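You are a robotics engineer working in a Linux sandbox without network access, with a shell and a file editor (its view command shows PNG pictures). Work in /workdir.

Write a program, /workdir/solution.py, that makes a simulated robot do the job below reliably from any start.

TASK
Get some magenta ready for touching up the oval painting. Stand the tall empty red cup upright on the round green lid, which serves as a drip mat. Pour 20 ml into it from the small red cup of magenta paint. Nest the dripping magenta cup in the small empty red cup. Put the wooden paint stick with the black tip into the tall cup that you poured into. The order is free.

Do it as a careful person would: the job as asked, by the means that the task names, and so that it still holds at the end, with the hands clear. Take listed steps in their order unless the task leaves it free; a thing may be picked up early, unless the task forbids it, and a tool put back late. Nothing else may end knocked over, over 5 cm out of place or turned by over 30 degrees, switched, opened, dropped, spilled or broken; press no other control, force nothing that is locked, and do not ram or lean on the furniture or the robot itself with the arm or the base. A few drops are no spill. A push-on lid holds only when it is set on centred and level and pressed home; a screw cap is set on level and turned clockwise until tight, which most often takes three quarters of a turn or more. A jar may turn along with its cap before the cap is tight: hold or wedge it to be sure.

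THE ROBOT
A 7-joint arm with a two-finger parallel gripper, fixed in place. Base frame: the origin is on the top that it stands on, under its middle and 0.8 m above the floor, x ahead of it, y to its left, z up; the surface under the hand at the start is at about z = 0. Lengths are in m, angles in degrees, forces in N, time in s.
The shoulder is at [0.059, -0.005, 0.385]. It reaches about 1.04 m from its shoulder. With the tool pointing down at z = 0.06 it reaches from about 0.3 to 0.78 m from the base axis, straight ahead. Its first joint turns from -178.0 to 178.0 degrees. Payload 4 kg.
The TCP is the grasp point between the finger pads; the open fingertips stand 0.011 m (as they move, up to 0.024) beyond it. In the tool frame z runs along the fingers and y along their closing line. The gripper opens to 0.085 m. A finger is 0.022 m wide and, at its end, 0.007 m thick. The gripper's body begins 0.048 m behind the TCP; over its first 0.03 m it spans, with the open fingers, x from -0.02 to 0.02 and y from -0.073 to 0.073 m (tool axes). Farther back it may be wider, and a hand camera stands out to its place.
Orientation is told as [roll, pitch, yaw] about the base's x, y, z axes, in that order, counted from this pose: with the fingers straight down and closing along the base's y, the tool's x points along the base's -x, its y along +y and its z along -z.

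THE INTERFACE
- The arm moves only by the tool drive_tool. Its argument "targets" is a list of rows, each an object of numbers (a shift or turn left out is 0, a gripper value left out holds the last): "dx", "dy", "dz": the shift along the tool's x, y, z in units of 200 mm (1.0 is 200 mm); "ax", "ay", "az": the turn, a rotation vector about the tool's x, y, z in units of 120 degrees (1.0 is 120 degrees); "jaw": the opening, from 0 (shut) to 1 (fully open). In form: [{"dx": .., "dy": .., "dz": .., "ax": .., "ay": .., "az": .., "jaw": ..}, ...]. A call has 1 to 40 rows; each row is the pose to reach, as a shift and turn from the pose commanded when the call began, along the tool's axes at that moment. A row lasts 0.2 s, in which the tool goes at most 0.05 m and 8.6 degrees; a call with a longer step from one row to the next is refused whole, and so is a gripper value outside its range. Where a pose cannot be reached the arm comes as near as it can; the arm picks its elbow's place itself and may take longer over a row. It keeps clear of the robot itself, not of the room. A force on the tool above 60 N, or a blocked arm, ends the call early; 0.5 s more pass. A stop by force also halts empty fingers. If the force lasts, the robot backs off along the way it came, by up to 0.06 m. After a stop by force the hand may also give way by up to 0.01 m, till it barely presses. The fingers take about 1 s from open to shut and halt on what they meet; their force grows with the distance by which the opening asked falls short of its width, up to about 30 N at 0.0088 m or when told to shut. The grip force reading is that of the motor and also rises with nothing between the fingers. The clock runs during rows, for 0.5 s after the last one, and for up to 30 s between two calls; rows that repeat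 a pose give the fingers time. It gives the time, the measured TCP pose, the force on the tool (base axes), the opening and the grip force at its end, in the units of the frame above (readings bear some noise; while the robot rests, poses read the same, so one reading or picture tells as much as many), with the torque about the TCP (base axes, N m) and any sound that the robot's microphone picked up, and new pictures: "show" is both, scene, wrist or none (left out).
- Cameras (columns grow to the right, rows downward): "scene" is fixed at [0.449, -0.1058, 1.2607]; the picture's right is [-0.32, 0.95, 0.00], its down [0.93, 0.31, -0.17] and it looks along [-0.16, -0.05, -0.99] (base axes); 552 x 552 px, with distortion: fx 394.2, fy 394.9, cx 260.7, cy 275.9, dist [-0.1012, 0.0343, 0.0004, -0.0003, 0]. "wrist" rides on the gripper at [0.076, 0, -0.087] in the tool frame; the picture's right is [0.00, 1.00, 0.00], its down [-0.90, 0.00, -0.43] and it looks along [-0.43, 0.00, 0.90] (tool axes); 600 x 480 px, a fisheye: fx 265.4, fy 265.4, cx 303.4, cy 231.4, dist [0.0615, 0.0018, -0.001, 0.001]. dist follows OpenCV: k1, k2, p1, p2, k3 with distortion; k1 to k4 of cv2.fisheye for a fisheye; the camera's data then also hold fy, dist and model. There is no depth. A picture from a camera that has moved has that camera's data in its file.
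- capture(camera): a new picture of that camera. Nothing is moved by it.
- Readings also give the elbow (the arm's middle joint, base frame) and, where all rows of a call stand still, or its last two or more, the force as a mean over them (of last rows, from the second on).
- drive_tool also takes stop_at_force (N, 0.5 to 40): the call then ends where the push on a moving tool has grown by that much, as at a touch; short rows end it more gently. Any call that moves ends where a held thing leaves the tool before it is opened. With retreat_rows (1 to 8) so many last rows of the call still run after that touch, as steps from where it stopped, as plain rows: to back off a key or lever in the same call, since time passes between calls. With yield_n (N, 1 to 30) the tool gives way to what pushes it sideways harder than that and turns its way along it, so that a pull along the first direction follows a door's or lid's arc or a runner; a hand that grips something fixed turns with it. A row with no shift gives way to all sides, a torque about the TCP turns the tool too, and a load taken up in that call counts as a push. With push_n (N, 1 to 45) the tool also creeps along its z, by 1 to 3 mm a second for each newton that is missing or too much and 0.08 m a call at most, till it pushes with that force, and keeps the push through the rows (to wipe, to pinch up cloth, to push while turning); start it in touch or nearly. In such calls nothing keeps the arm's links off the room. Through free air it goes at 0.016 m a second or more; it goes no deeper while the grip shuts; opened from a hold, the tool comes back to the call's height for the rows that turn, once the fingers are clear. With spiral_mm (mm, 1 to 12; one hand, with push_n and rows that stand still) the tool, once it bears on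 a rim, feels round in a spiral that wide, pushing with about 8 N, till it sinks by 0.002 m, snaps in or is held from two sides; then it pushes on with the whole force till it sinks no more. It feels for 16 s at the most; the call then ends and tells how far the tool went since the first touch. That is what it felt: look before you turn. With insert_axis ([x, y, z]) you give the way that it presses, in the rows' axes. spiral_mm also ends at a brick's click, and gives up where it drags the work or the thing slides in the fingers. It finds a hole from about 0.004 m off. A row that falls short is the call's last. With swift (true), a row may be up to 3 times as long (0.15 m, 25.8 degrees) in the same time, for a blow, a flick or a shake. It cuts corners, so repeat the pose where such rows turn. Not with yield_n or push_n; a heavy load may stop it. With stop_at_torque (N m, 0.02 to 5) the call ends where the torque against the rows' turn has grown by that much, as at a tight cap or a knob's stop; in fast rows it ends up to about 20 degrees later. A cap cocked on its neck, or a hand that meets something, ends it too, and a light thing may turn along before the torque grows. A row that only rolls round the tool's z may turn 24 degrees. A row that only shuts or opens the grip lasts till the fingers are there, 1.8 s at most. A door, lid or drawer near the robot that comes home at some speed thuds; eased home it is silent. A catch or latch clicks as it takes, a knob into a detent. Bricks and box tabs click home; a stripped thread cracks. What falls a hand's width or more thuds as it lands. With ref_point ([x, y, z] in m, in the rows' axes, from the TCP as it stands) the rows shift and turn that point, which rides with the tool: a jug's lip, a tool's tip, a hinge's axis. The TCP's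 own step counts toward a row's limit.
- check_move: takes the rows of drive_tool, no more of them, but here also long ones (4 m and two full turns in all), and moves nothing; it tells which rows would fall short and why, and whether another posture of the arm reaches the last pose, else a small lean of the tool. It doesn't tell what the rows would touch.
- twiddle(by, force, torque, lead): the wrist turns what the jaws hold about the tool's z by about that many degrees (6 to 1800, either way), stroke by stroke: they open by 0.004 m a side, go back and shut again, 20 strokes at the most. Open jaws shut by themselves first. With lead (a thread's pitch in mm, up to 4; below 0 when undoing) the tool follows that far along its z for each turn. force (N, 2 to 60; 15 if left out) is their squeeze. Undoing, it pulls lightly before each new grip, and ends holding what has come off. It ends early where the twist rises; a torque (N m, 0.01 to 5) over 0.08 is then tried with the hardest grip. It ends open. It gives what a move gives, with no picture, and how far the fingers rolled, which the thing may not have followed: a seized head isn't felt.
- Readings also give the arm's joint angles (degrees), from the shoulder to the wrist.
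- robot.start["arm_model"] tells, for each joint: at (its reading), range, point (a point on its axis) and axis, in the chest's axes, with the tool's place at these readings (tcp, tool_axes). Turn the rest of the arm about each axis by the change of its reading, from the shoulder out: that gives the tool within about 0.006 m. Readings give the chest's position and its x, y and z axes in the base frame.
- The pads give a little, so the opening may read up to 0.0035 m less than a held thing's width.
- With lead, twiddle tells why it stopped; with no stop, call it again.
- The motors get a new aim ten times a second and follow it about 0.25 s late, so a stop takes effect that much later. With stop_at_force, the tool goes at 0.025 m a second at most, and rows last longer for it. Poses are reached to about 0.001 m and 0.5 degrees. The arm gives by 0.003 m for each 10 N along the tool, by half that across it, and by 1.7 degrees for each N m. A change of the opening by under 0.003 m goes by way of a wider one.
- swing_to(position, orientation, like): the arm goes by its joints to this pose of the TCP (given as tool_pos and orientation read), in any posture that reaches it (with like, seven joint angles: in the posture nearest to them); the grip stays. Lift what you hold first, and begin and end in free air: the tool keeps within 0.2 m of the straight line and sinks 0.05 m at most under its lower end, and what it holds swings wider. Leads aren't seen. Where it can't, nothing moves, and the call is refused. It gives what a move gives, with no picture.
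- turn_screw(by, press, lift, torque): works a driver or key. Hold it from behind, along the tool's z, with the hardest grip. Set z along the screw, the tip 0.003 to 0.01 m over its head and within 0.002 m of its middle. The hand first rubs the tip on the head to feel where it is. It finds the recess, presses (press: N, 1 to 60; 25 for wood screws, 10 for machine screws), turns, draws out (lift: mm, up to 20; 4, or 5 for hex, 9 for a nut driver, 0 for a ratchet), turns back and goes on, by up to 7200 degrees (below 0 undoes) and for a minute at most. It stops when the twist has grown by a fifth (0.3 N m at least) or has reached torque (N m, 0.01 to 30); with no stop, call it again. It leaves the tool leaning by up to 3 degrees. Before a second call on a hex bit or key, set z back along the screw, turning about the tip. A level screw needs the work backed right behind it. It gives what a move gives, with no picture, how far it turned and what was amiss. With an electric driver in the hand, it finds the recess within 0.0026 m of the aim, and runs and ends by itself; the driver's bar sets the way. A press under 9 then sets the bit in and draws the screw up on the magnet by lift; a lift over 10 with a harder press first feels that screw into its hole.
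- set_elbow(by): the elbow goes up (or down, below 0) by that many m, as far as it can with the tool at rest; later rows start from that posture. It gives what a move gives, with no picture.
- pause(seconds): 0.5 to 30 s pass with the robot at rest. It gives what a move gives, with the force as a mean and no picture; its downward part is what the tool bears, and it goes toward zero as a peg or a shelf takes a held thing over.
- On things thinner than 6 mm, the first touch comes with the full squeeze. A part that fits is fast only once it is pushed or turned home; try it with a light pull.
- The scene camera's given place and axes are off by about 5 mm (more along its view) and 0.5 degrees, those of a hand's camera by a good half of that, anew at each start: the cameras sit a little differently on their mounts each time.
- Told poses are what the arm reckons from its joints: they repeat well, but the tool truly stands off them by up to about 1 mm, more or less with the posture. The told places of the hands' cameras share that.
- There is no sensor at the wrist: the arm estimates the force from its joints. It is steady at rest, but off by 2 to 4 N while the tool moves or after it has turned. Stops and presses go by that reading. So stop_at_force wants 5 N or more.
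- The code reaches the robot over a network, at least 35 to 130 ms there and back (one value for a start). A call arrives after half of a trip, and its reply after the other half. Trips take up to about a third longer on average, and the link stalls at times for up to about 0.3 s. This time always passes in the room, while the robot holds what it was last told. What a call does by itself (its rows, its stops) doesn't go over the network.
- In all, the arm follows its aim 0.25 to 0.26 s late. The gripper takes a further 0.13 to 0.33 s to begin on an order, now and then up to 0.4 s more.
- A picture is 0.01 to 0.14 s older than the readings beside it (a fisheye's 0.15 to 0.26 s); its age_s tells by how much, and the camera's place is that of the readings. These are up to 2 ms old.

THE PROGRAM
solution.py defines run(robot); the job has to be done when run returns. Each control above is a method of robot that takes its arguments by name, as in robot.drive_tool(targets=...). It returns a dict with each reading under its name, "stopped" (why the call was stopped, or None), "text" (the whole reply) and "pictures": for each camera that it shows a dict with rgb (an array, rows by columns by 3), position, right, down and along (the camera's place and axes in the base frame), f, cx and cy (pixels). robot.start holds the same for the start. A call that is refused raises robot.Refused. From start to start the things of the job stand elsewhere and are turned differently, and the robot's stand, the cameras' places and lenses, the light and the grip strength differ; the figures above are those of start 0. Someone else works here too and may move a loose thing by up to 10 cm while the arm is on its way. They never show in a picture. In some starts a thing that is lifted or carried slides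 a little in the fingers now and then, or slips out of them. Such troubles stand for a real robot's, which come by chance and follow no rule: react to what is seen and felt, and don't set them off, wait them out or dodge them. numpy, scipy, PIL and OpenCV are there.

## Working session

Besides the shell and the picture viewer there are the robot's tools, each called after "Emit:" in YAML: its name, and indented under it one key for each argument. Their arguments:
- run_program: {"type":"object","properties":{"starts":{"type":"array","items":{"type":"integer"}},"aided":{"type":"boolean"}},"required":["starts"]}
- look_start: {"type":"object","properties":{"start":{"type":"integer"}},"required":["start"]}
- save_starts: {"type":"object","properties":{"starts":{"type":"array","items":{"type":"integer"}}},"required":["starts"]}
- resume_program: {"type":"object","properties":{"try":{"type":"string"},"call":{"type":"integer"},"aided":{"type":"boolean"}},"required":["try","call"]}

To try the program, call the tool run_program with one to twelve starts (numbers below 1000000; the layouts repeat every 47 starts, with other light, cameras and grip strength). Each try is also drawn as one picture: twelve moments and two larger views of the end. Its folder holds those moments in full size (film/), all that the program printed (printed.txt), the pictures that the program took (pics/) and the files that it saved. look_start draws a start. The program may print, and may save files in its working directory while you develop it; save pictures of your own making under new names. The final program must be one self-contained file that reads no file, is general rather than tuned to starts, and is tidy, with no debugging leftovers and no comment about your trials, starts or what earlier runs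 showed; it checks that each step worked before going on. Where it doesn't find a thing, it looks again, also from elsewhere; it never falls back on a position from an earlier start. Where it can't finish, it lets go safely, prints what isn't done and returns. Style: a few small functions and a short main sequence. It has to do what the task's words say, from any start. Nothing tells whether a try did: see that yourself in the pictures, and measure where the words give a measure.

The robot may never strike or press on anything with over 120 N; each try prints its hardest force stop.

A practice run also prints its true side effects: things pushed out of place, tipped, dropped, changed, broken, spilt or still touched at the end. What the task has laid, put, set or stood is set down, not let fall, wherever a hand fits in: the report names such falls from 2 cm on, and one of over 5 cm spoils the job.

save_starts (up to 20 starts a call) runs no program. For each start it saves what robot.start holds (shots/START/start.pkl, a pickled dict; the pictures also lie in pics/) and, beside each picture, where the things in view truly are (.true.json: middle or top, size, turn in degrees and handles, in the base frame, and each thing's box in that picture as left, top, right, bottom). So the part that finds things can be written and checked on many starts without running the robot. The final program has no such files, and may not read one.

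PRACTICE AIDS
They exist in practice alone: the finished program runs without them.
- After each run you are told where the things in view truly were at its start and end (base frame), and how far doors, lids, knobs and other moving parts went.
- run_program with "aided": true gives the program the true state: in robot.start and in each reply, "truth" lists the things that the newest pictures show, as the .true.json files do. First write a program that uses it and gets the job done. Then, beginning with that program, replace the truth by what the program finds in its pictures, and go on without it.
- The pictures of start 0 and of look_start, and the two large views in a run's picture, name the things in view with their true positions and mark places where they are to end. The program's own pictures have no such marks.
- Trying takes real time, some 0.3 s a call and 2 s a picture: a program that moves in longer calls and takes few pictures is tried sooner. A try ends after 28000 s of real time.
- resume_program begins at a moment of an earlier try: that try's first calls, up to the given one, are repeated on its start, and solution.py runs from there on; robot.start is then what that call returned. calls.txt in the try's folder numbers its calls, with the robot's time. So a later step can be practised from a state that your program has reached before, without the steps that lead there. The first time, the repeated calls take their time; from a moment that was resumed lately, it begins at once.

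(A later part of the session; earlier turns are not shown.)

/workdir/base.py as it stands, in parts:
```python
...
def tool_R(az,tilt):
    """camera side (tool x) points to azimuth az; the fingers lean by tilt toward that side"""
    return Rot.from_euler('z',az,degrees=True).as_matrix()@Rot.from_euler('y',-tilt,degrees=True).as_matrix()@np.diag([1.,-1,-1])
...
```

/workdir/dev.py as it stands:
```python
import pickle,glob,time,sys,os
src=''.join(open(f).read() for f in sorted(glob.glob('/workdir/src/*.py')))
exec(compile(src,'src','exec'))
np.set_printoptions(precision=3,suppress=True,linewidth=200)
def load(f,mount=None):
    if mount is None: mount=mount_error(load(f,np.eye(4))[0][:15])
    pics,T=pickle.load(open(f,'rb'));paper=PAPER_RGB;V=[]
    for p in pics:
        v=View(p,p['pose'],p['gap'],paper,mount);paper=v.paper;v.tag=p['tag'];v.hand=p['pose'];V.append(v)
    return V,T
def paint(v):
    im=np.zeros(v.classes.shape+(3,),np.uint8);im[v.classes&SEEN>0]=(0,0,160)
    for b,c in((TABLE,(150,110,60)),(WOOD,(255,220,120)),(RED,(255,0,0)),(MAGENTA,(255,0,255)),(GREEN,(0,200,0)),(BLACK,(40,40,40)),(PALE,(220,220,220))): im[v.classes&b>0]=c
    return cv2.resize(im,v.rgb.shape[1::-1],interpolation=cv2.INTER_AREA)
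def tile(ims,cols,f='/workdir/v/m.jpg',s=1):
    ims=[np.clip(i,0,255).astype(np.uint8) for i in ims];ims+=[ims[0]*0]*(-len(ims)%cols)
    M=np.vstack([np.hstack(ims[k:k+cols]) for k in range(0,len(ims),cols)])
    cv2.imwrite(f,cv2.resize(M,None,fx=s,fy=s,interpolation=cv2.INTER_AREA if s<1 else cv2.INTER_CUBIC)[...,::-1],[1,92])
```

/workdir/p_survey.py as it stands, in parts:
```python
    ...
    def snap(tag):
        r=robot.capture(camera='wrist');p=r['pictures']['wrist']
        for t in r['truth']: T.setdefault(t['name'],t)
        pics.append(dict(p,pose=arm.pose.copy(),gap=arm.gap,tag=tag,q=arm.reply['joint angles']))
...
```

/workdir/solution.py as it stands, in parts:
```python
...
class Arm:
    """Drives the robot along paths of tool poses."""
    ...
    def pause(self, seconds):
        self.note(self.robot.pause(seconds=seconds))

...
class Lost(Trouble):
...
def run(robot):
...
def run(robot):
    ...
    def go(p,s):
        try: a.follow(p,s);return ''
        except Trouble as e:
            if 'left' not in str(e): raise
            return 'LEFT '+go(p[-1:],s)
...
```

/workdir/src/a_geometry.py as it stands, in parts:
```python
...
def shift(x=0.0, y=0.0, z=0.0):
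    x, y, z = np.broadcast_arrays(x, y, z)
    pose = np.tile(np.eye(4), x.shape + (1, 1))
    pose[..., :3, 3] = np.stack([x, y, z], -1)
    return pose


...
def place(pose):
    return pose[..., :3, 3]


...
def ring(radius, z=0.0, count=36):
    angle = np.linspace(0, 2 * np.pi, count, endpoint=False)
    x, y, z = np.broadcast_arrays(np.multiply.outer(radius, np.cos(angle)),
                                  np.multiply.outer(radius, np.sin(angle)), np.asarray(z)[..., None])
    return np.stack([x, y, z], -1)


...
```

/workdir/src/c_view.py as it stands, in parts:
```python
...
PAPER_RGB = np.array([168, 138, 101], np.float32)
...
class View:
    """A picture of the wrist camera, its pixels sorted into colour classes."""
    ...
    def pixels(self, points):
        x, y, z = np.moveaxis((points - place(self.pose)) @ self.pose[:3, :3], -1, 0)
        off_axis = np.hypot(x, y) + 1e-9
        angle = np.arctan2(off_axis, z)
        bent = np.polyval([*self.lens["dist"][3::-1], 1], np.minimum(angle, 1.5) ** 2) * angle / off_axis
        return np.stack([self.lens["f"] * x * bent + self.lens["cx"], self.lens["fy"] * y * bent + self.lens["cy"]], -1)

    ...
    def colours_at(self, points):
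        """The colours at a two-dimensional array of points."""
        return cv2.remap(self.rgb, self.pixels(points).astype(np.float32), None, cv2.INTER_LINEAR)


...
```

View /workdir/v/m.jpg

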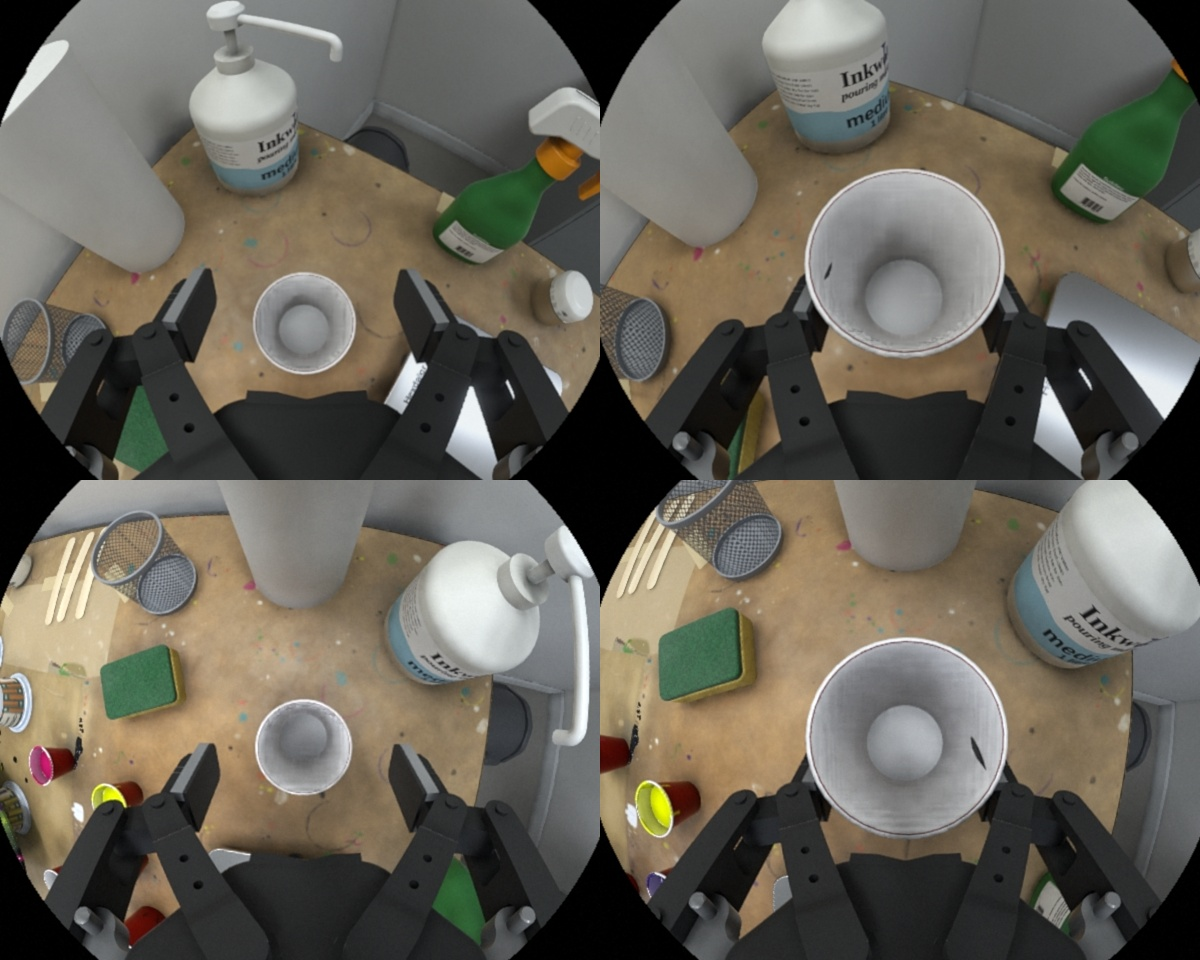

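```bash
cd /workdir && cat runs/014_start73/printed.txt | head -40; cat > an4.py <<'E'
from dev import *
P=pickle.load(open('runs/014_start73/pics.pkl','rb'))
print(len(P),P[0].keys())
ims=[]
for i,p in enumerate(P):
    print(i,p['t'],p['tool_pos'],p['orientation'],p['gap'])
tile([P[i]['rgb'] for i in (9,11,13,15,19,len(P)-3,len(P)-2,len(P)-1,0)],3,s=.75)
E
python3 an4.py
```

```text
grip 31.5 [0.3973, -0.1026, 0.0485] [-0.1, 20.1, 89.6] gap 0.0442 10.7 F [1.3, -2.3, 2.3] None [21.7, 53.8, 29.2, 128.0, -44.6, 4.4, -49.1] []
10 40.9 10 0.0442 None [-0.2, 10.2, 100.4]
20 43.1 20 0.0442 None [0.3, -0.2, 99.6]
30 45.1 30 0.0442 None [-0.3, -10.0, 100.1]
35 51.5 35 0.0442 None [0.4, -14.6, 100.0]
40 57.9 40 0.0442 None [-0.4, -20.3, 100.4]
45 64.3 45 0.0442 None [0.2, -24.9, 99.7]
50 70.7 50 0.0442 None [-0.1, -29.8, 99.9]
55 77.0 55 0.0442 None [0.0, -35.2, 100.0]
60 83.5 60 0.0442 None [0.2, -39.8, 100.1]
65 89.9 65 0.0442 None [0.1, -45.1, 99.7]
70 96.3 70 0.0442 None [0.1, -50.3, 100.1]
30 dict_keys(['position', 'right', 'down', 'along', 'f', 'cx', 'cy', 'fy', 'dist', 'model', 'age_s', 'rgb', 'cam', 'tool_pos', 'orientation', 'gap', 't'])
0 11.8 [0.3765, -0.4433, 0.1397] [0.1, 35.0, 150.1] 0.0851
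1 13.4 [0.4174, -0.4665, 0.0728] [-0.1, 34.9, 150.1] 0.0851
2 15.4 [0.4171, -0.4666, 0.074] [-0.2, 34.8, 150.0] 0.0672
3 21.2 [0.2768, -0.3745, 0.0921] [-0.1, 35.0, 150.0] 0.0851
4 23.8 [0.2702, -0.3707, 0.2182] [0.1, 0.2, 149.7] 0.0851
5 28.0 [0.3971, -0.083, 0.1042] [0.2, 19.7, 90.2] 0.0643
6 29.4 [0.3974, -0.1029, 0.0481] [-0.2, 20.2, 90.1] 0.0643
7 31.5 [0.3973, -0.1026, 0.0485] [-0.1, 20.1, 89.6] 0.0442
8 34.6 [0.3966, -0.103, 0.1874] [-0.3, 20.0, 90.0] 0.0442
9 45.1 [0.2647, -0.3401, 0.1492] [-0.3, -10.0, 100.1] 0.0442
10 None [0.2647, -0.3401, 0.1492] [-0.3, -10.0, 100.1] 0.0442
11 51.5 [0.2643, -0.3404, 0.146] [0.4, -14.6, 100.0] 0.0442
12 None [0.2643, -0.3404, 0.146] [0.4, -14.6, 100.0] 0.0442
13 57.9 [0.265, -0.3419, 0.1437] [-0.4, -20.3, 100.4] 0.0442
14 None [0.265, -0.3419, 0.1437] [-0.4, -20.3, 100.4] 0.0442
15 64.3 [0.265, -0.3435, 0.1423] [0.2, -24.9, 99.7] 0.0442
16 None [0.265, -0.3435, 0.1423] [0.2, -24.9, 99.7] 0.0442
17 70.7 [0.2654, -0.3443, 0.1415] [-0.1, -29.8, 99.9] 0.0442
18 None [0.2654, -0.3443, 0.1415] [-0.1, -29.8, 99.9] 0.0442
19 77.0 [0.2657, -0.3464, 0.139] [0.0, -35.2, 100.0] 0.0442
20 None [0.2657, -0.3464, 0.139] [0.0, -35.2, 100.0] 0.0442
21 83.5 [0.2657, -0.3481, 0.1382] [0.2, -39.8, 100.1] 0.0442
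22 None [0.2657, -0.3481, 0.1382] [0.2, -39.8, 100.1] 0.0442
23 89.9 [0.2663, -0.3493, 0.1375] [0.1, -45.1, 99.7] 0.0442
24 None [0.2663, -0.3493, 0.1375] [0.1, -45.1, 99.7] 0.0442
25 96.3 [0.2664, -0.3517, 0.1355] [0.1, -50.3, 100.1] 0.0442
26 None [0.2664, -0.3517, 0.1355] [0.1, -50.3, 100.1] 0.0442
27 None [0.2648, -0.3359, 0.1581] [0.0, 20.2, 100.0] 0.0442
28 109.3 [0.2559, -0.2928, 0.2174] [0.1, 0.1, 100.1] 0.0442
29 109.3 [0.2559, -0.2928, 0.2174] [0.1, 0.1, 100.1] 0.0442Traceback (most recent call last):
  File "/workdir/an4.py", line 7, in <module>
    tile([P[i]['rgb'] for i in (9,11,13,15,19,len(P)-3,len(P)-2,len(P)-1,0)],3,s=.75)
    ~~~~^^^^^^^^^^^^^^^^^^^^^^^^^^^^^^^^^^^^^^^^^^^^^^^^^^^^^^^^^^^^^^^^^^^^^^^^^^^^^
  File "/workdir/dev.py", line 17, in tile
    M=np.vstack([np.hstack(ims[k:k+cols]) for k in range(0,len(ims),cols)])
                 ~~~~~~~~~^^^^^^^^^^^^^^^
    return _nx.concatenate(arrs, 1, dtype=dtype, casting=casting)
           ~~~~~~~~~~~~~~~^^^^^^^^^^^^^^^^^^^^^^^^^^^^^^^^^^^^^^^
ValueError: all the input array dimensions except for the concatenation axis must match exactly, but along dimension 0, the array at index 0 has size 552 and the array at index 1 has size 480
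```

View /workdir/v/m.jpg

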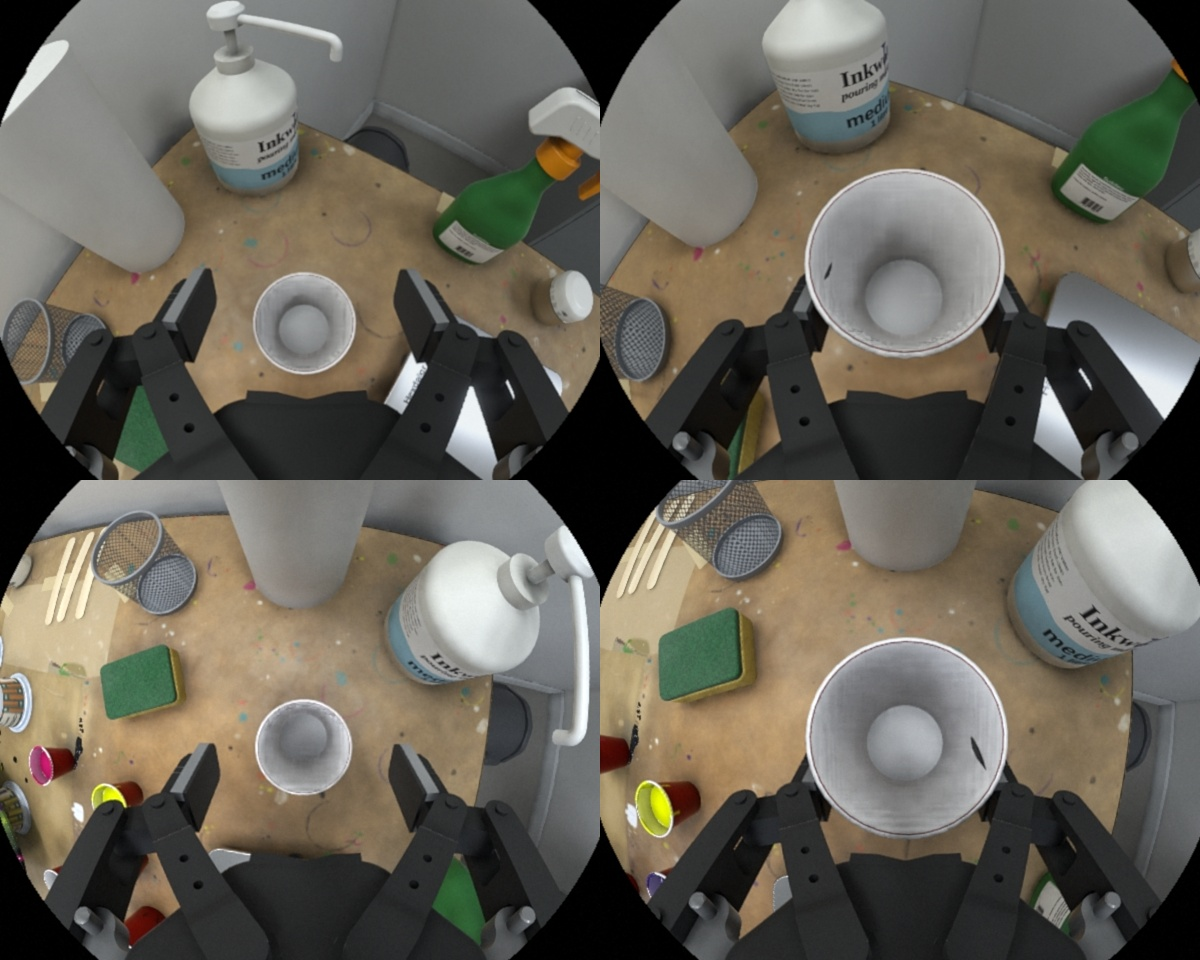

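```bash
cd /workdir && cat > an4.py <<'E'
from dev import *
P=pickle.load(open('runs/014_start73/pics.pkl','rb'))
print([(i,p['cam']) for i,p in enumerate(P) if p['cam']!='wrist'])
tile([P[i]['rgb'] for i in (8,9,15,19,27,28)],3,s=.75)
E
python3 an4.py
```

```text
[(28, 'scene')]Traceback (most recent call last):
  File "/workdir/an4.py", line 4, in <module>
    tile([P[i]['rgb'] for i in (8,9,15,19,27,28)],3,s=.75)
    ~~~~^^^^^^^^^^^^^^^^^^^^^^^^^^^^^^^^^^^^^^^^^^^^^^^^^^
  File "/workdir/dev.py", line 17, in tile
    M=np.vstack([np.hstack(ims[k:k+cols]) for k in range(0,len(ims),cols)])
                 ~~~~~~~~~^^^^^^^^^^^^^^^
    return _nx.concatenate(arrs, 1, dtype=dtype, casting=casting)
           ~~~~~~~~~~~~~~~^^^^^^^^^^^^^^^^^^^^^^^^^^^^^^^^^^^^^^^
ValueError: all the input array dimensions except for the concatenation axis must match exactly, but along dimension 0, the array at index 0 has size 480 and the array at index 2 has size 552
```

View /workdir/v/m.jpg

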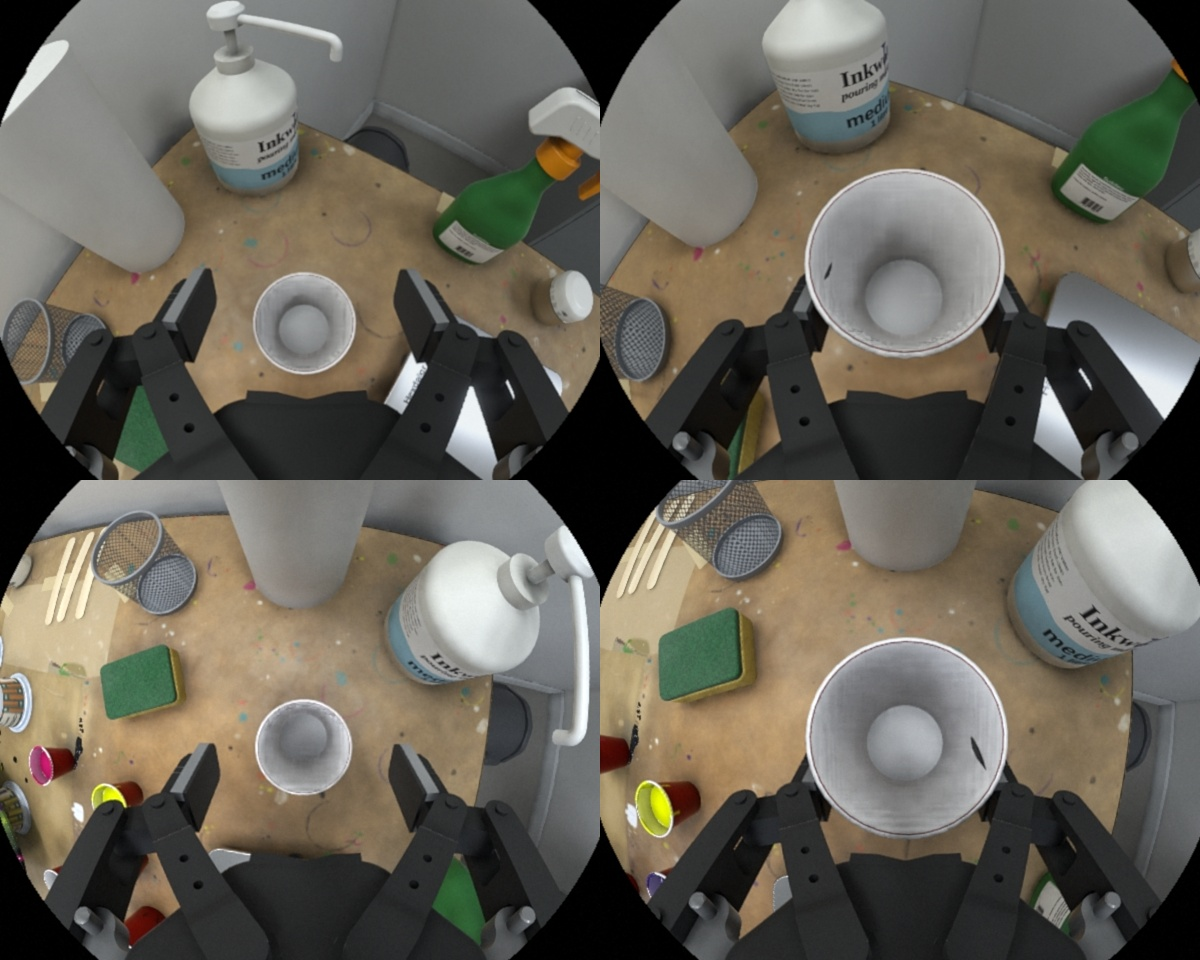

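```bash
cd /workdir && sed -i 's/27,28)/27,29)/' an4.py && python3 an4.py && echo ok
```

```text
[(28, 'scene')]
ok
```

View /workdir/v/m.jpg

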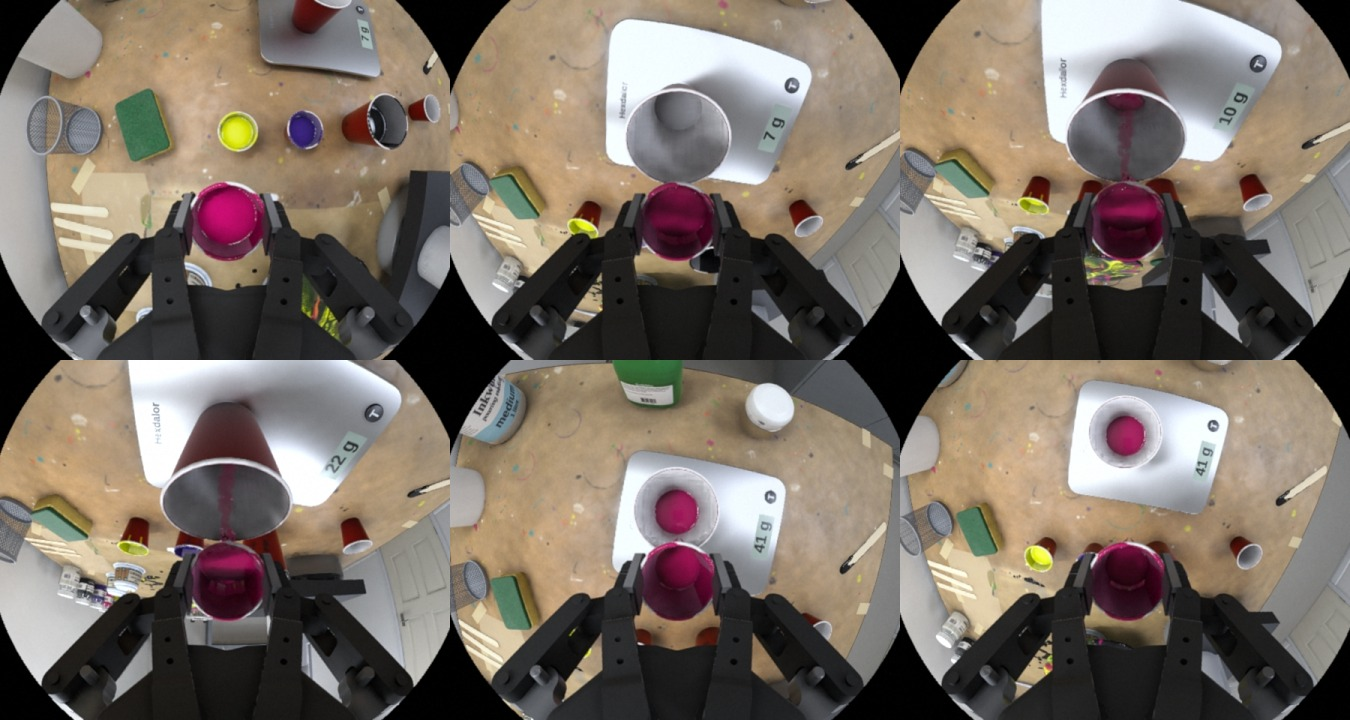

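```bash
cd /workdir && cat > an4.py <<'E'
from dev import *
P=pickle.load(open('runs/014_start73/pics.pkl','rb'))
def hand(p):
    H=shift(*p['tool_pos']);H[:3,:3]=Rotation.from_euler('xyz',p['orientation'],degrees=True).as_matrix()@np.diag([-1,1,-1]);return H
def mk(i): return View(P[i],hand(P[i]),P[i]['gap'],PAPER_RGB,np.eye(4))
def circle(v,c,z,r,chan,w=.004,n=90):
    rr=np.arange(r-w,r+w,.0001)
    pts=ring(rr,np.full_like(rr,z),n)+[c[0],c[1],0]
    col=v.colours_at(pts);g=chan(col);d=np.abs(np.gradient(ndimage.gaussian_filter1d(g,2,axis=0),axis=0))
    k=d.argmax(0);q=pts[k,np.arange(n),:2]
    f=optimize.least_squares(lambda x:norm(q-x[:2],axis=1)-x[2],[*c,r],loss='cauchy',f_scale=.0003)
    return f.x,np.median(np.abs(f.fun))
for i in (27,29):
    v=mk(i);print(i,'cam',place(v.pose))
    c=np.array([.27,-.371])
    for z in (.103,):
        x,e=circle(v,c,z,.0355,lambda c:c[...,0]-c[...,1]*0,.003);x,e=circle(v,x[:2],z,.0355,lambda c:c[...,0],.003);print(' rim',z,x*1e3,e*1e3)
    for z in (.03,.034,.038,.042):
        x,e=circle(v,c,z,.025,lambda c:c[...,1]);x,e=circle(v,x[:2],z,x[2],lambda c:c[...,1]);print(' paint',z,x*1e3,e*1e3)
v=mk(4);print('empty',place(v.pose))
for z in (.018,.021):
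    x,e=circle(v,c,z,.022,lambda c:c[...,1]);print(' floor',z,x*1e3,e*1e3)
x,e=circle(v,c,.103,.0355,lambda c:c[...,0],.003);print(' rim',x*1e3,e*1e3)
ims=[]
for i,(u,w) in ((27,(300,200)),(29,(300,102)),(4,(300,200)),(8,(303,290)),(27,(303,295)),(6,(303,290))):
    if i==4: u,w=mk(4).pixels(np.array([.27,-.371,.06])).astype(int)
    ims.append(cv2.resize(P[i]['rgb'][w-70:w+70,u-70:u+70],None,fx=3,fy=3,interpolation=cv2.INTER_CUBIC))
tile(ims,3)
# frustum retention
for r0,r1,h in((.015,.023,.046),(.0145,.0225,.045),(.019,.019,.046)):
    g=np.mgrid[-r1:r1:120j,-r1:r1:120j,0:h:120j].reshape(3,-1).T;dv=(2*r1/119)**2*h/120*1e6
    g=g[np.hypot(g[:,0],g[:,1])<r0+(r1-r0)*g[:,2]/h]
    print(r0,r1,[ (a,round(dv*np.sum((g[:,2]-h)*np.cos(np.radians(a))-(g[:,0]-r1)*np.sin(np.radians(a))<0),1)) for a in (0,25,30,35,40,45,50,55,60,65,70,75)])
E
python3 an4.py | sed 's/np.float64//g'; grep -a -i -E 'mixing|scale' runs/014_start73/*.txt | head -5
```

```text
27 cam [ 0.272 -0.377  0.266]
 rim 0.103 [ 269.226 -370.909   36.3  ] 1.49353212023412
 paint 0.03 [ 271.371 -374.27    27.711] 1.3926151819822536
 paint 0.034 [ 273.978 -376.174   24.396] 0.7270478764037636
 paint 0.038 [ 271.28  -372.412   28.126] 1.9815522507760277
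 paint 0.042 [ 269.159 -372.718   28.032] 1.7614344749440867
29 cam [ 0.27  -0.368  0.304]
 rim 0.103 [ 272.819 -372.683   35.351] 1.4969241370877475
 paint 0.03 [ 272.559 -376.739   25.919] 0.5996242151317527
 paint 0.034 [ 273.174 -376.69    25.974] 0.5246345758151
 paint 0.038 [ 273.167 -376.657   25.614] 0.5271229179404942
 paint 0.042 [ 274.058 -377.051   24.615] 0.2603816357597908
empty [ 0.336 -0.409  0.305]
 floor 0.018 [ 268.991 -370.969   23.347] 1.9127168554092417
 floor 0.021 [ 268.513 -371.771   22.593] 1.4785057322985462
 rim [ 270.664 -369.99    35.558] 0.24497734599079543
0.015 0.023 [(0, (52.3)), (25, (36.9)), (30, (33.7)), (35, (30.3)), (40, (26.7)), (45, (23.0)), (50, (18.6)), (55, (14.2)), (60, (10.0)), (65, (6.5)), (70, (3.5)), (75, (1.3))]
0.0145 0.0225 [(0, (48.6)), (25, (34.2)), (30, (31.2)), (35, (28.0)), (40, (24.7)), (45, (21.3)), (50, (17.2)), (55, (13.1)), (60, (9.2)), (65, (5.9)), (70, (3.2)), (75, (1.1))]
0.019 0.019 [(0, (51.6)), (25, (41.9)), (30, (39.5)), (35, (36.9)), (40, (33.9)), (45, (30.5)), (50, (26.4)), (55, (21.7)), (60, (17.2)), (65, (13.0)), (70, (9.3)), (75, (6.1))]
```

View /workdir/v/m.jpg

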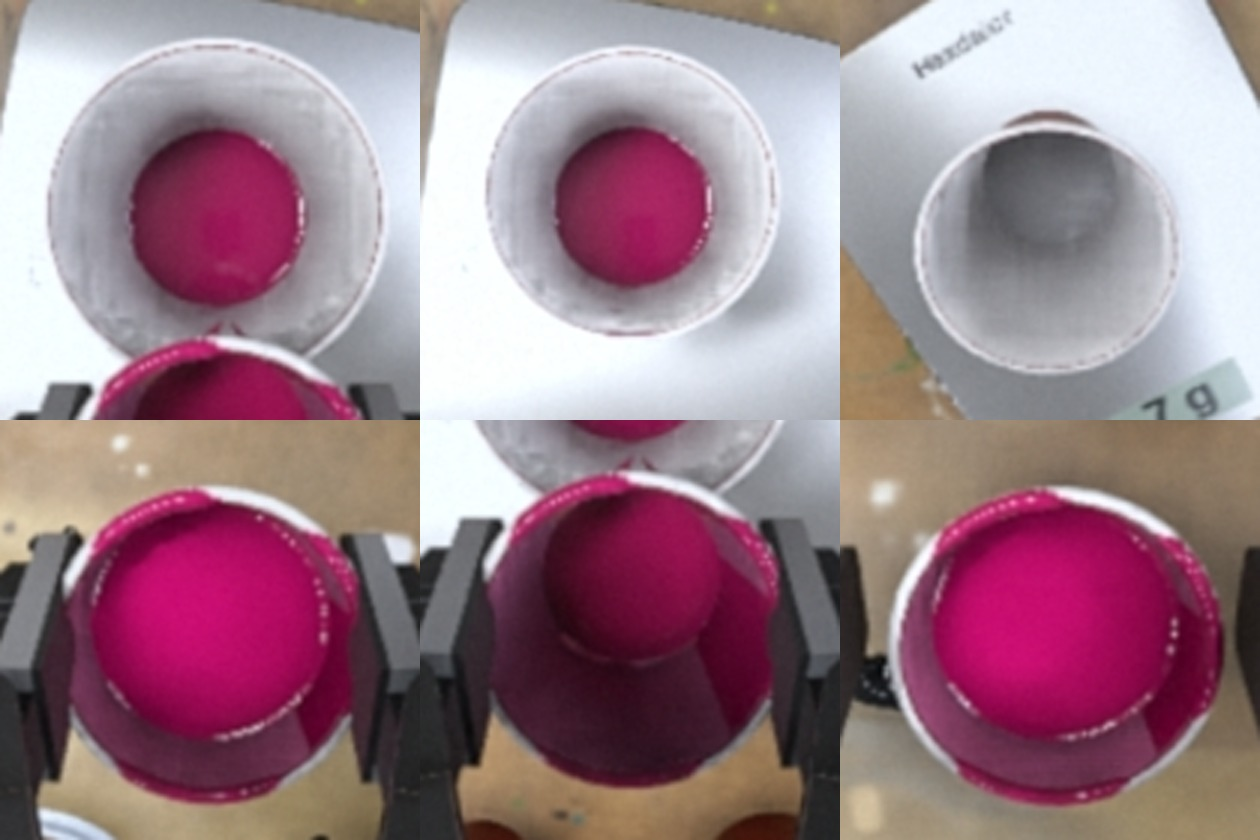

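```bash
cd /workdir && cat > an4.py <<'E'
from dev import *
P=pickle.load(open('runs/014_start73/pics.pkl','rb'))
def hand(p):
    H=shift(*p['tool_pos']);H[:3,:3]=Rotation.from_euler('xyz',p['orientation'],degrees=True).as_matrix()@np.diag([-1,1,-1]);return H
def mk(i):
    v=View(P[i],hand(P[i]),P[i]['gap'],PAPER_RGB,np.eye(4));v.rgb=P[i]['rgb'].astype(np.float32);return v
def circle(v,c,z,r,chan,sign,w=.003,n=120,its=4):
    x=[*c,r]
    for _ in range(its):
        rr=np.arange(x[2]-w,x[2]+w,.00005)
        pts=ring(rr,np.full_like(rr,z),n)+[x[0],x[1],0]
        col=v.colours_at(pts);g=chan(col);d=sign*np.gradient(ndimage.gaussian_filter1d(g,6,axis=0),axis=0)
        k=d.argmax(0);q=pts[k,np.arange(n),:2]
        f=optimize.least_squares(lambda x:(norm(q-x[:2],axis=1)-x[2])*1e3,x,loss='cauchy',f_scale=.3,x_scale=1e-3);x=f.x
    return np.round(x*1e3,2),round(np.median(np.abs(f.fun)),2)
G=lambda c:c[...,1];R=lambda c:c[...,0];TI=lambda c:c[...,0]-c[...,1]
for i in (27,29):
    v=mk(i);print(i,'cam',place(v.pose))
    c=np.array([.2735,-.3767])
    print(' rim inner red line',circle(v,c,.103,.0345,R,1,.002),circle(v,c,.103,.0345,G,-1,.002))
    for z in (.03,.034,.038,.042):
        print(' paint',z,circle(v,c,z,.025,G,1),circle(v,c,z,.025,TI,-1))
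c=(.3973,-.1029)
for i,dz in ((5,0),(6,0),(8,.139),(27,.1096)):
    v=mk(i);print(i,'cam',place(v.pose)-[0,0,dz]);c=np.array(P[i]['tool_pos'][:2]) if i>5 else (.3973,-.1029)
    print(' rim',circle(v,c,.048+dz,.024,R,-1,.002))
    for z in ((.03,.034,.038) if i<27 else (.004,.008,.012)): print(' paint',z,circle(v,c,z+dz,.02 if i<27 else .0155,R,-1))
E
python3 an4.py | sed 's/np.float64//g; s/array//g'
```

```text
27 cam [ 0.272 -0.377  0.266]
 rim inner red line (([ 274.5 , -378.82,   33.74]), (0.59)) (([ 275.89, -377.88,   36.07]), (0.58))
 paint 0.03 (([ 274.57, -380.48,   26.28]), (0.23)) (([ 274.58, -380.42,   25.91]), (0.24))
 paint 0.034 (([ 274.53, -380.41,   25.83]), (0.23)) (([ 274.53, -380.37,   25.46]), (0.21))
 paint 0.038 (([ 274.5 , -380.34,   25.38]), (0.21)) (([ 274.5 , -380.31,   25.04]), (0.21))
 paint 0.042 (([ 274.46, -380.28,   24.93]), (0.21)) (([ 274.46, -380.26,   24.58]), (0.2))
29 cam [ 0.27  -0.368  0.304]
 rim inner red line (([ 274.34, -378.31,   34.84]), (0.05)) (([ 275.56, -376.11,   36.05]), (0.6))
 paint 0.03 (([ 274.38, -378.3 ,   26.31]), (0.2)) (([ 274.25, -378.27,   25.85]), (0.31))
 paint 0.034 (([ 274.32, -378.15,   25.92]), (0.19)) (([ 274.14, -378.11,   25.47]), (0.3))
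 paint 0.038 (([ 274.27, -377.98,   25.53]), (0.22)) (([ 274.09, -377.95,   25.09]), (0.28))
 paint 0.042 (([ 274.19, -377.83,   25.15]), (0.2)) (([ 274.  , -377.81,   24.73]), (0.27))
5 cam [ 0.398 -0.125  0.211]
 rim (([ 397.28, -103.83,   24.72]), (0.15))
 paint 0.03 (([ 396.58, -103.26,   19.77]), (0.25))
 paint 0.034 (([ 396.61, -103.74,   19.34]), (0.25))
 paint 0.038 (([ 396.64, -104.23,   18.91]), (0.25))
6 cam [ 0.398 -0.144  0.156]
 rim (([ 397.42, -105.62,   24.11]), (0.25))
 paint 0.03 (([ 397.68, -104.17,   20.51]), (0.34))
 paint 0.034 (([ 397.67, -105.45,   19.87]), (0.34))
 paint 0.038 (([ 397.67, -106.73,   19.21]), (0.29))
8 cam [ 0.397 -0.145  0.156]
 rim (([ 397.59, -101.1 ,   24.12]), (0.88))
 paint 0.03 (([ 397.95, -104.19,   20.02]), (0.25))
 paint 0.034 (([ 397.92, -105.49,   19.39]), (0.26))
 paint 0.038 (([ 397.39, -101.26,   22.07]), (0.65))
27 cam [ 0.272 -0.377  0.156]
 rim (([ 264.84, -332.28,   24.19]), (0.64))
 paint 0.004 (([ 262.32, -334.07,   14.89]), (0.9))
 paint 0.008 (([ 262.59, -335.21,   14.5 ]), (0.9))
 paint 0.012 (([ 262.85, -336.3 ,   14.08]), (0.85))
```

```bash
cd /workdir && cat runs/014_start73/calls.txt | cut -c1-120 | sed -n '8,60p'; tail -45 runs/014_start73/solution.py
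```

```text
8 21.2 s drive_tool
9 23.8 s drive_tool
10 26.4 s drive_tool
11 28.0 s drive_tool
12 29.4 s drive_tool
13 31.5 s drive_tool
14 34.6 s drive_tool
15 38.8 s drive_tool
16 40.9 s drive_tool
17 43.1 s drive_tool
18 45.1 s drive_tool
19 49.7 s pause
20 49.9 s capture
21 51.5 s drive_tool
22 56.1 s pause
23 56.2 s capture
24 57.9 s drive_tool
25 62.5 s pause
26 62.6 s capture
27 64.3 s drive_tool
28 68.9 s pause
29 69.0 s capture
30 70.7 s drive_tool
31 75.3 s pause
32 75.4 s capture
33 77.0 s drive_tool
34 81.7 s pause
35 81.9 s capture
36 83.5 s drive_tool
37 88.1 s pause
38 88.2 s capture
39 89.9 s drive_tool
40 94.5 s pause
41 94.6 s capture
42 96.3 s drive_tool
43 100.9 s pause
44 101.0 s capture
45 102.8 s drive_tool
46 104.5 s drive_tool
47 106.8 s drive_tool
48 106.9 s capture
49 109.3 s drive_tool
            t,Rt,P,A=s.fk(q)
            J=np.concatenate([np.cross(A,t[:,None]-P),0.3*A],2).transpose(0,2,1)
            e=np.concatenate([p-t,0.3*Rot.from_matrix(R@Rt.transpose(0,2,1)).as_rotvec()],1)
            W=np.ones(7) if w is None else w
            q+=W*(J.transpose(0,2,1)@np.linalg.solve((J*W)@J.transpose(0,2,1)+1e-5*np.eye(6),e[...,None]))[...,0]
        return q
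def run(robot):
    a=Arm(robot);K=Kin(robot.start)
    tall=np.array(tr(robot.start,'mixing cup')['centre'])*[1,1,0]
    mag=np.array(tr(robot.start,'cup of magenta paint')['centre'])*[1,1,0]
    R=tool_R(-30,35)
    swing(a,K,tall+Z*.3-R[:,2]*.1,R,[-40,20,0,100,0,40,0])
    g=tall+Z*.085+R[:,2]*.014
    a.go(g-R[:,2]*.08,R,hold=2,show='wrist')
    a.go(g,R,hold=2,show='wrist')
    a.jaw(.0655/.085,show='wrist')
    a.go(g+Z*.06,R)
    s=np.array([0.27,-0.37,0.018])
    a.go(s+g-tall+Z*.05,R);a.go(s+g-tall+Z*.001,R,step=.01)
    a.jaw(1,show='wrist')
    s=np.array(tr(a.r,'mixing cup')['centre'])*[1,1,0]+Z*.018
    a.go(s+Z*.2,tool_R(-30,0),hold=2,show='wrist')
    R=tool_R(-90,20)
    a.go(mag+Z*.16-R[:,2]*.03,R,jaw=.75)
    g=mag+Z*.048
    a.go(g-R[:,2]*.06,R,hold=2,show='wrist')
    a.go(g,R,hold=2,show='wrist')
    show(a.jaw(.041/.085,show='wrist'),'grip')
    a.go(g+Z*.14,R,step=.015,hold=2,show='wrist')
    az=-80;h=hd(az)
    def P(al):
        fw=h*np.cos(np.radians(al))-Z*np.sin(np.radians(al))
        drop=min(.048*np.cos(np.radians(al)),.022/np.tan(np.radians(al+9)))
        lip=s+Z*(.085+.007+drop)-h*.012
        return lip-fw*.023,tool_R(az,20-al)
    a.go(P(0)[0]+Z*.02,P(0)[1],step=.015,turn=4)
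    for al in(10,20,30,35,40,45,50,55,60,65,70):
        r=a.go(*P(al),turn=2,hold=2,show='wrist' if al>=30 else 'none');t=tr(r,'cup of magenta paint')
        print(al,r['t'],t and t['tilt'],r['finger_gap'],r['stopped'],r['orientation'])
        if al>=30:
            robot.pause(seconds=4);a.snap()
    for al in(50,30,0): a.go(*P(al),turn=4)
    a.snap()
    a.go(s+Z*.2-h*.08,tool_R(az,0),step=.015,turn=3,hold=2,show='both')
    a.save()
```

```bash
cd /workdir && python3 - <<'E'
s=open('runs/014_start73/solution.py').read()
i=s.index('def run(robot):')
s=s[:i]+'''def run(robot):
    a=Arm(robot)
    s=np.array([0.52,0.02,0.0])
    az=-80;h=hd(az)
    def P(al):
        fw=h*np.cos(np.radians(al))-Z*np.sin(np.radians(al))
        drop=min(.048*np.cos(np.radians(al)),.022/np.tan(np.radians(al+9)))
        lip=s+Z*(.085+.007+drop)-h*.012
        return lip-fw*.023,tool_R(az,20-al)
    a.go(P(0)[0]+Z*.02,P(0)[1],step=.015,turn=4)
    for al in(10,20,30,35,40,45,50,55,60,65,70):
        r=a.go(*P(al),turn=2,hold=2)
        if al>=30: robot.pause(seconds=4.2)
    print(r['t'],r['orientation'],r['text'][-300:])
    for al in(50,30,0): a.go(*P(al),turn=4)
    a.snap()
'''
open('solution.py','w').write(s)
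E
python3 -c "import solution"
```

```text
(no output)
```

Emit:
resume_program:
  try: "014_start73"
  call: 14
  aided: true

```text
start 73: the program ran to its end; ended at 107 s after 25 calls; force stops 0; side effects: spilled 26 ml or g; cup magenta is still touched; something was spilt; picture: runs/034_start73/film.png
truly, at the start (base frame, m): mixing cup middle [0.41, -0.463, 0.043], turned 25.0 degrees; tub lid middle [0.032, 0.254, 0.005], turned -64.0 degrees; cup of magenta paint middle [0.397, -0.103, 0.024], turned -22.0 degrees; spare paint cup middle [0.03, -0.241, 0.024], turned -38.0 degrees; paint stick middle [-0.075, -0.39, 0.001], turned -46.0 degrees; small spray bottle trigger middle [0.299, -0.55, 0.18], turned to -0.0 degrees (shut 0.0, open 20.0); small spray bottle middle [0.33, -0.55, 0.112], turned 0.0 degrees; kitchen scale middle [0.24, -0.37, 0.009], turned -90.0 degrees; kitchen scale tare button middle [0.154, -0.425, 0.019], slid to -0.0 (shut 0.0, open 0.002); dial middle [0.18, -0.54, 0.048], turned to 0.0 degrees (shut 0.0, open 355.0); cup of black paint middle [0.185, -0.195, 0.043], turned -90.0 degrees; kitchen timer middle [0.18, -0.54, 0.017], turned -80.0 degrees; cup of purple paint middle [0.295, -0.18, 0.024], turned -159.0 degrees; cup of yellow paint middle [0.385, -0.175, 0.024], turned -160.0 degrees; medium pump middle [0.6, -0.51, 0.196], slid to -0.0 (shut 0.0, open 0.013)
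truly, at the end (base frame, m): mixing cup middle [0.27, -0.371, 0.061], turned 25.0 degrees; tub lid middle [0.032, 0.254, 0.005], turned -64.0 degrees; cup of magenta paint middle [0.514, 0.054, 0.116], turned -10.0 degrees; spare paint cup middle [0.03, -0.241, 0.024], turned -38.0 degrees; paint stick middle [-0.075, -0.39, 0.001], turned -46.0 degrees; yoghurt pot middle [0.472, 0.083, 0.03], turned 53.0 degrees; yoghurt pot middle [0.541, 0.197, 0.03], turned 116.0 degrees; stir stick middle [0.672, 0.025, 0.001], turned -89.0 degrees; jar lid middle [0.7, 0.15, 0.092], turned -98.0 degrees; stir stick middle [0.676, -0.011, 0.001], turned -95.0 degrees; varnish jar middle [0.7, 0.15, 0.048], turned -98.0 degrees; stir stick middle [0.68, -0.047, 0.001], turned -90.0 degrees; yoghurt pot middle [0.29, 0.093, 0.03], turned 50.0 degrees; sponge middle [0.524, -0.189, 0.016]; oval painting middle [0.273, 0.182, 0.063], turned -105.0 degrees; cup of yellow paint middle [0.385, -0.175, 0.024], turned -160.0 degrees
truly, parts that move: small spray bottle trigger turns from 0 (shut) to 20 (open) degrees: -0 at the start, -0 to -0 on the way, -0 at the end; kitchen scale tare button slides from 0 (shut) to 2 (open) mm: -0 at the start, -0 to -0 on the way, -0 at the end; dial turns from 0 (shut) to 355 (open) degrees: 0 at the start, 0 to 0 on the way, 0 at the end; medium pump slides from 0 (shut) to 13 (open) mm: -0 at the start, -0 to -0 on the way, -0 at the end
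95.9 [-0.2, -50.0, 100.1]  0.03]
finger_gap: 0.0442
gripper_force: 10.5
joint angles: [-10.7, 62.6, 18.5, 87.6, -56.6, 80.0, -19.6]
elbow: [0.4271, -0.0751, 0.5771]
joints allow a turn about the tool's z of: [160.0, -280.0]
chest position: [0.0, -0.0001, 0.3849]
chest axes: [[1.0, 0.0, 0.0], [0.0, 1.0, 0.0], [0.0, 0.0, 1.0]]
```

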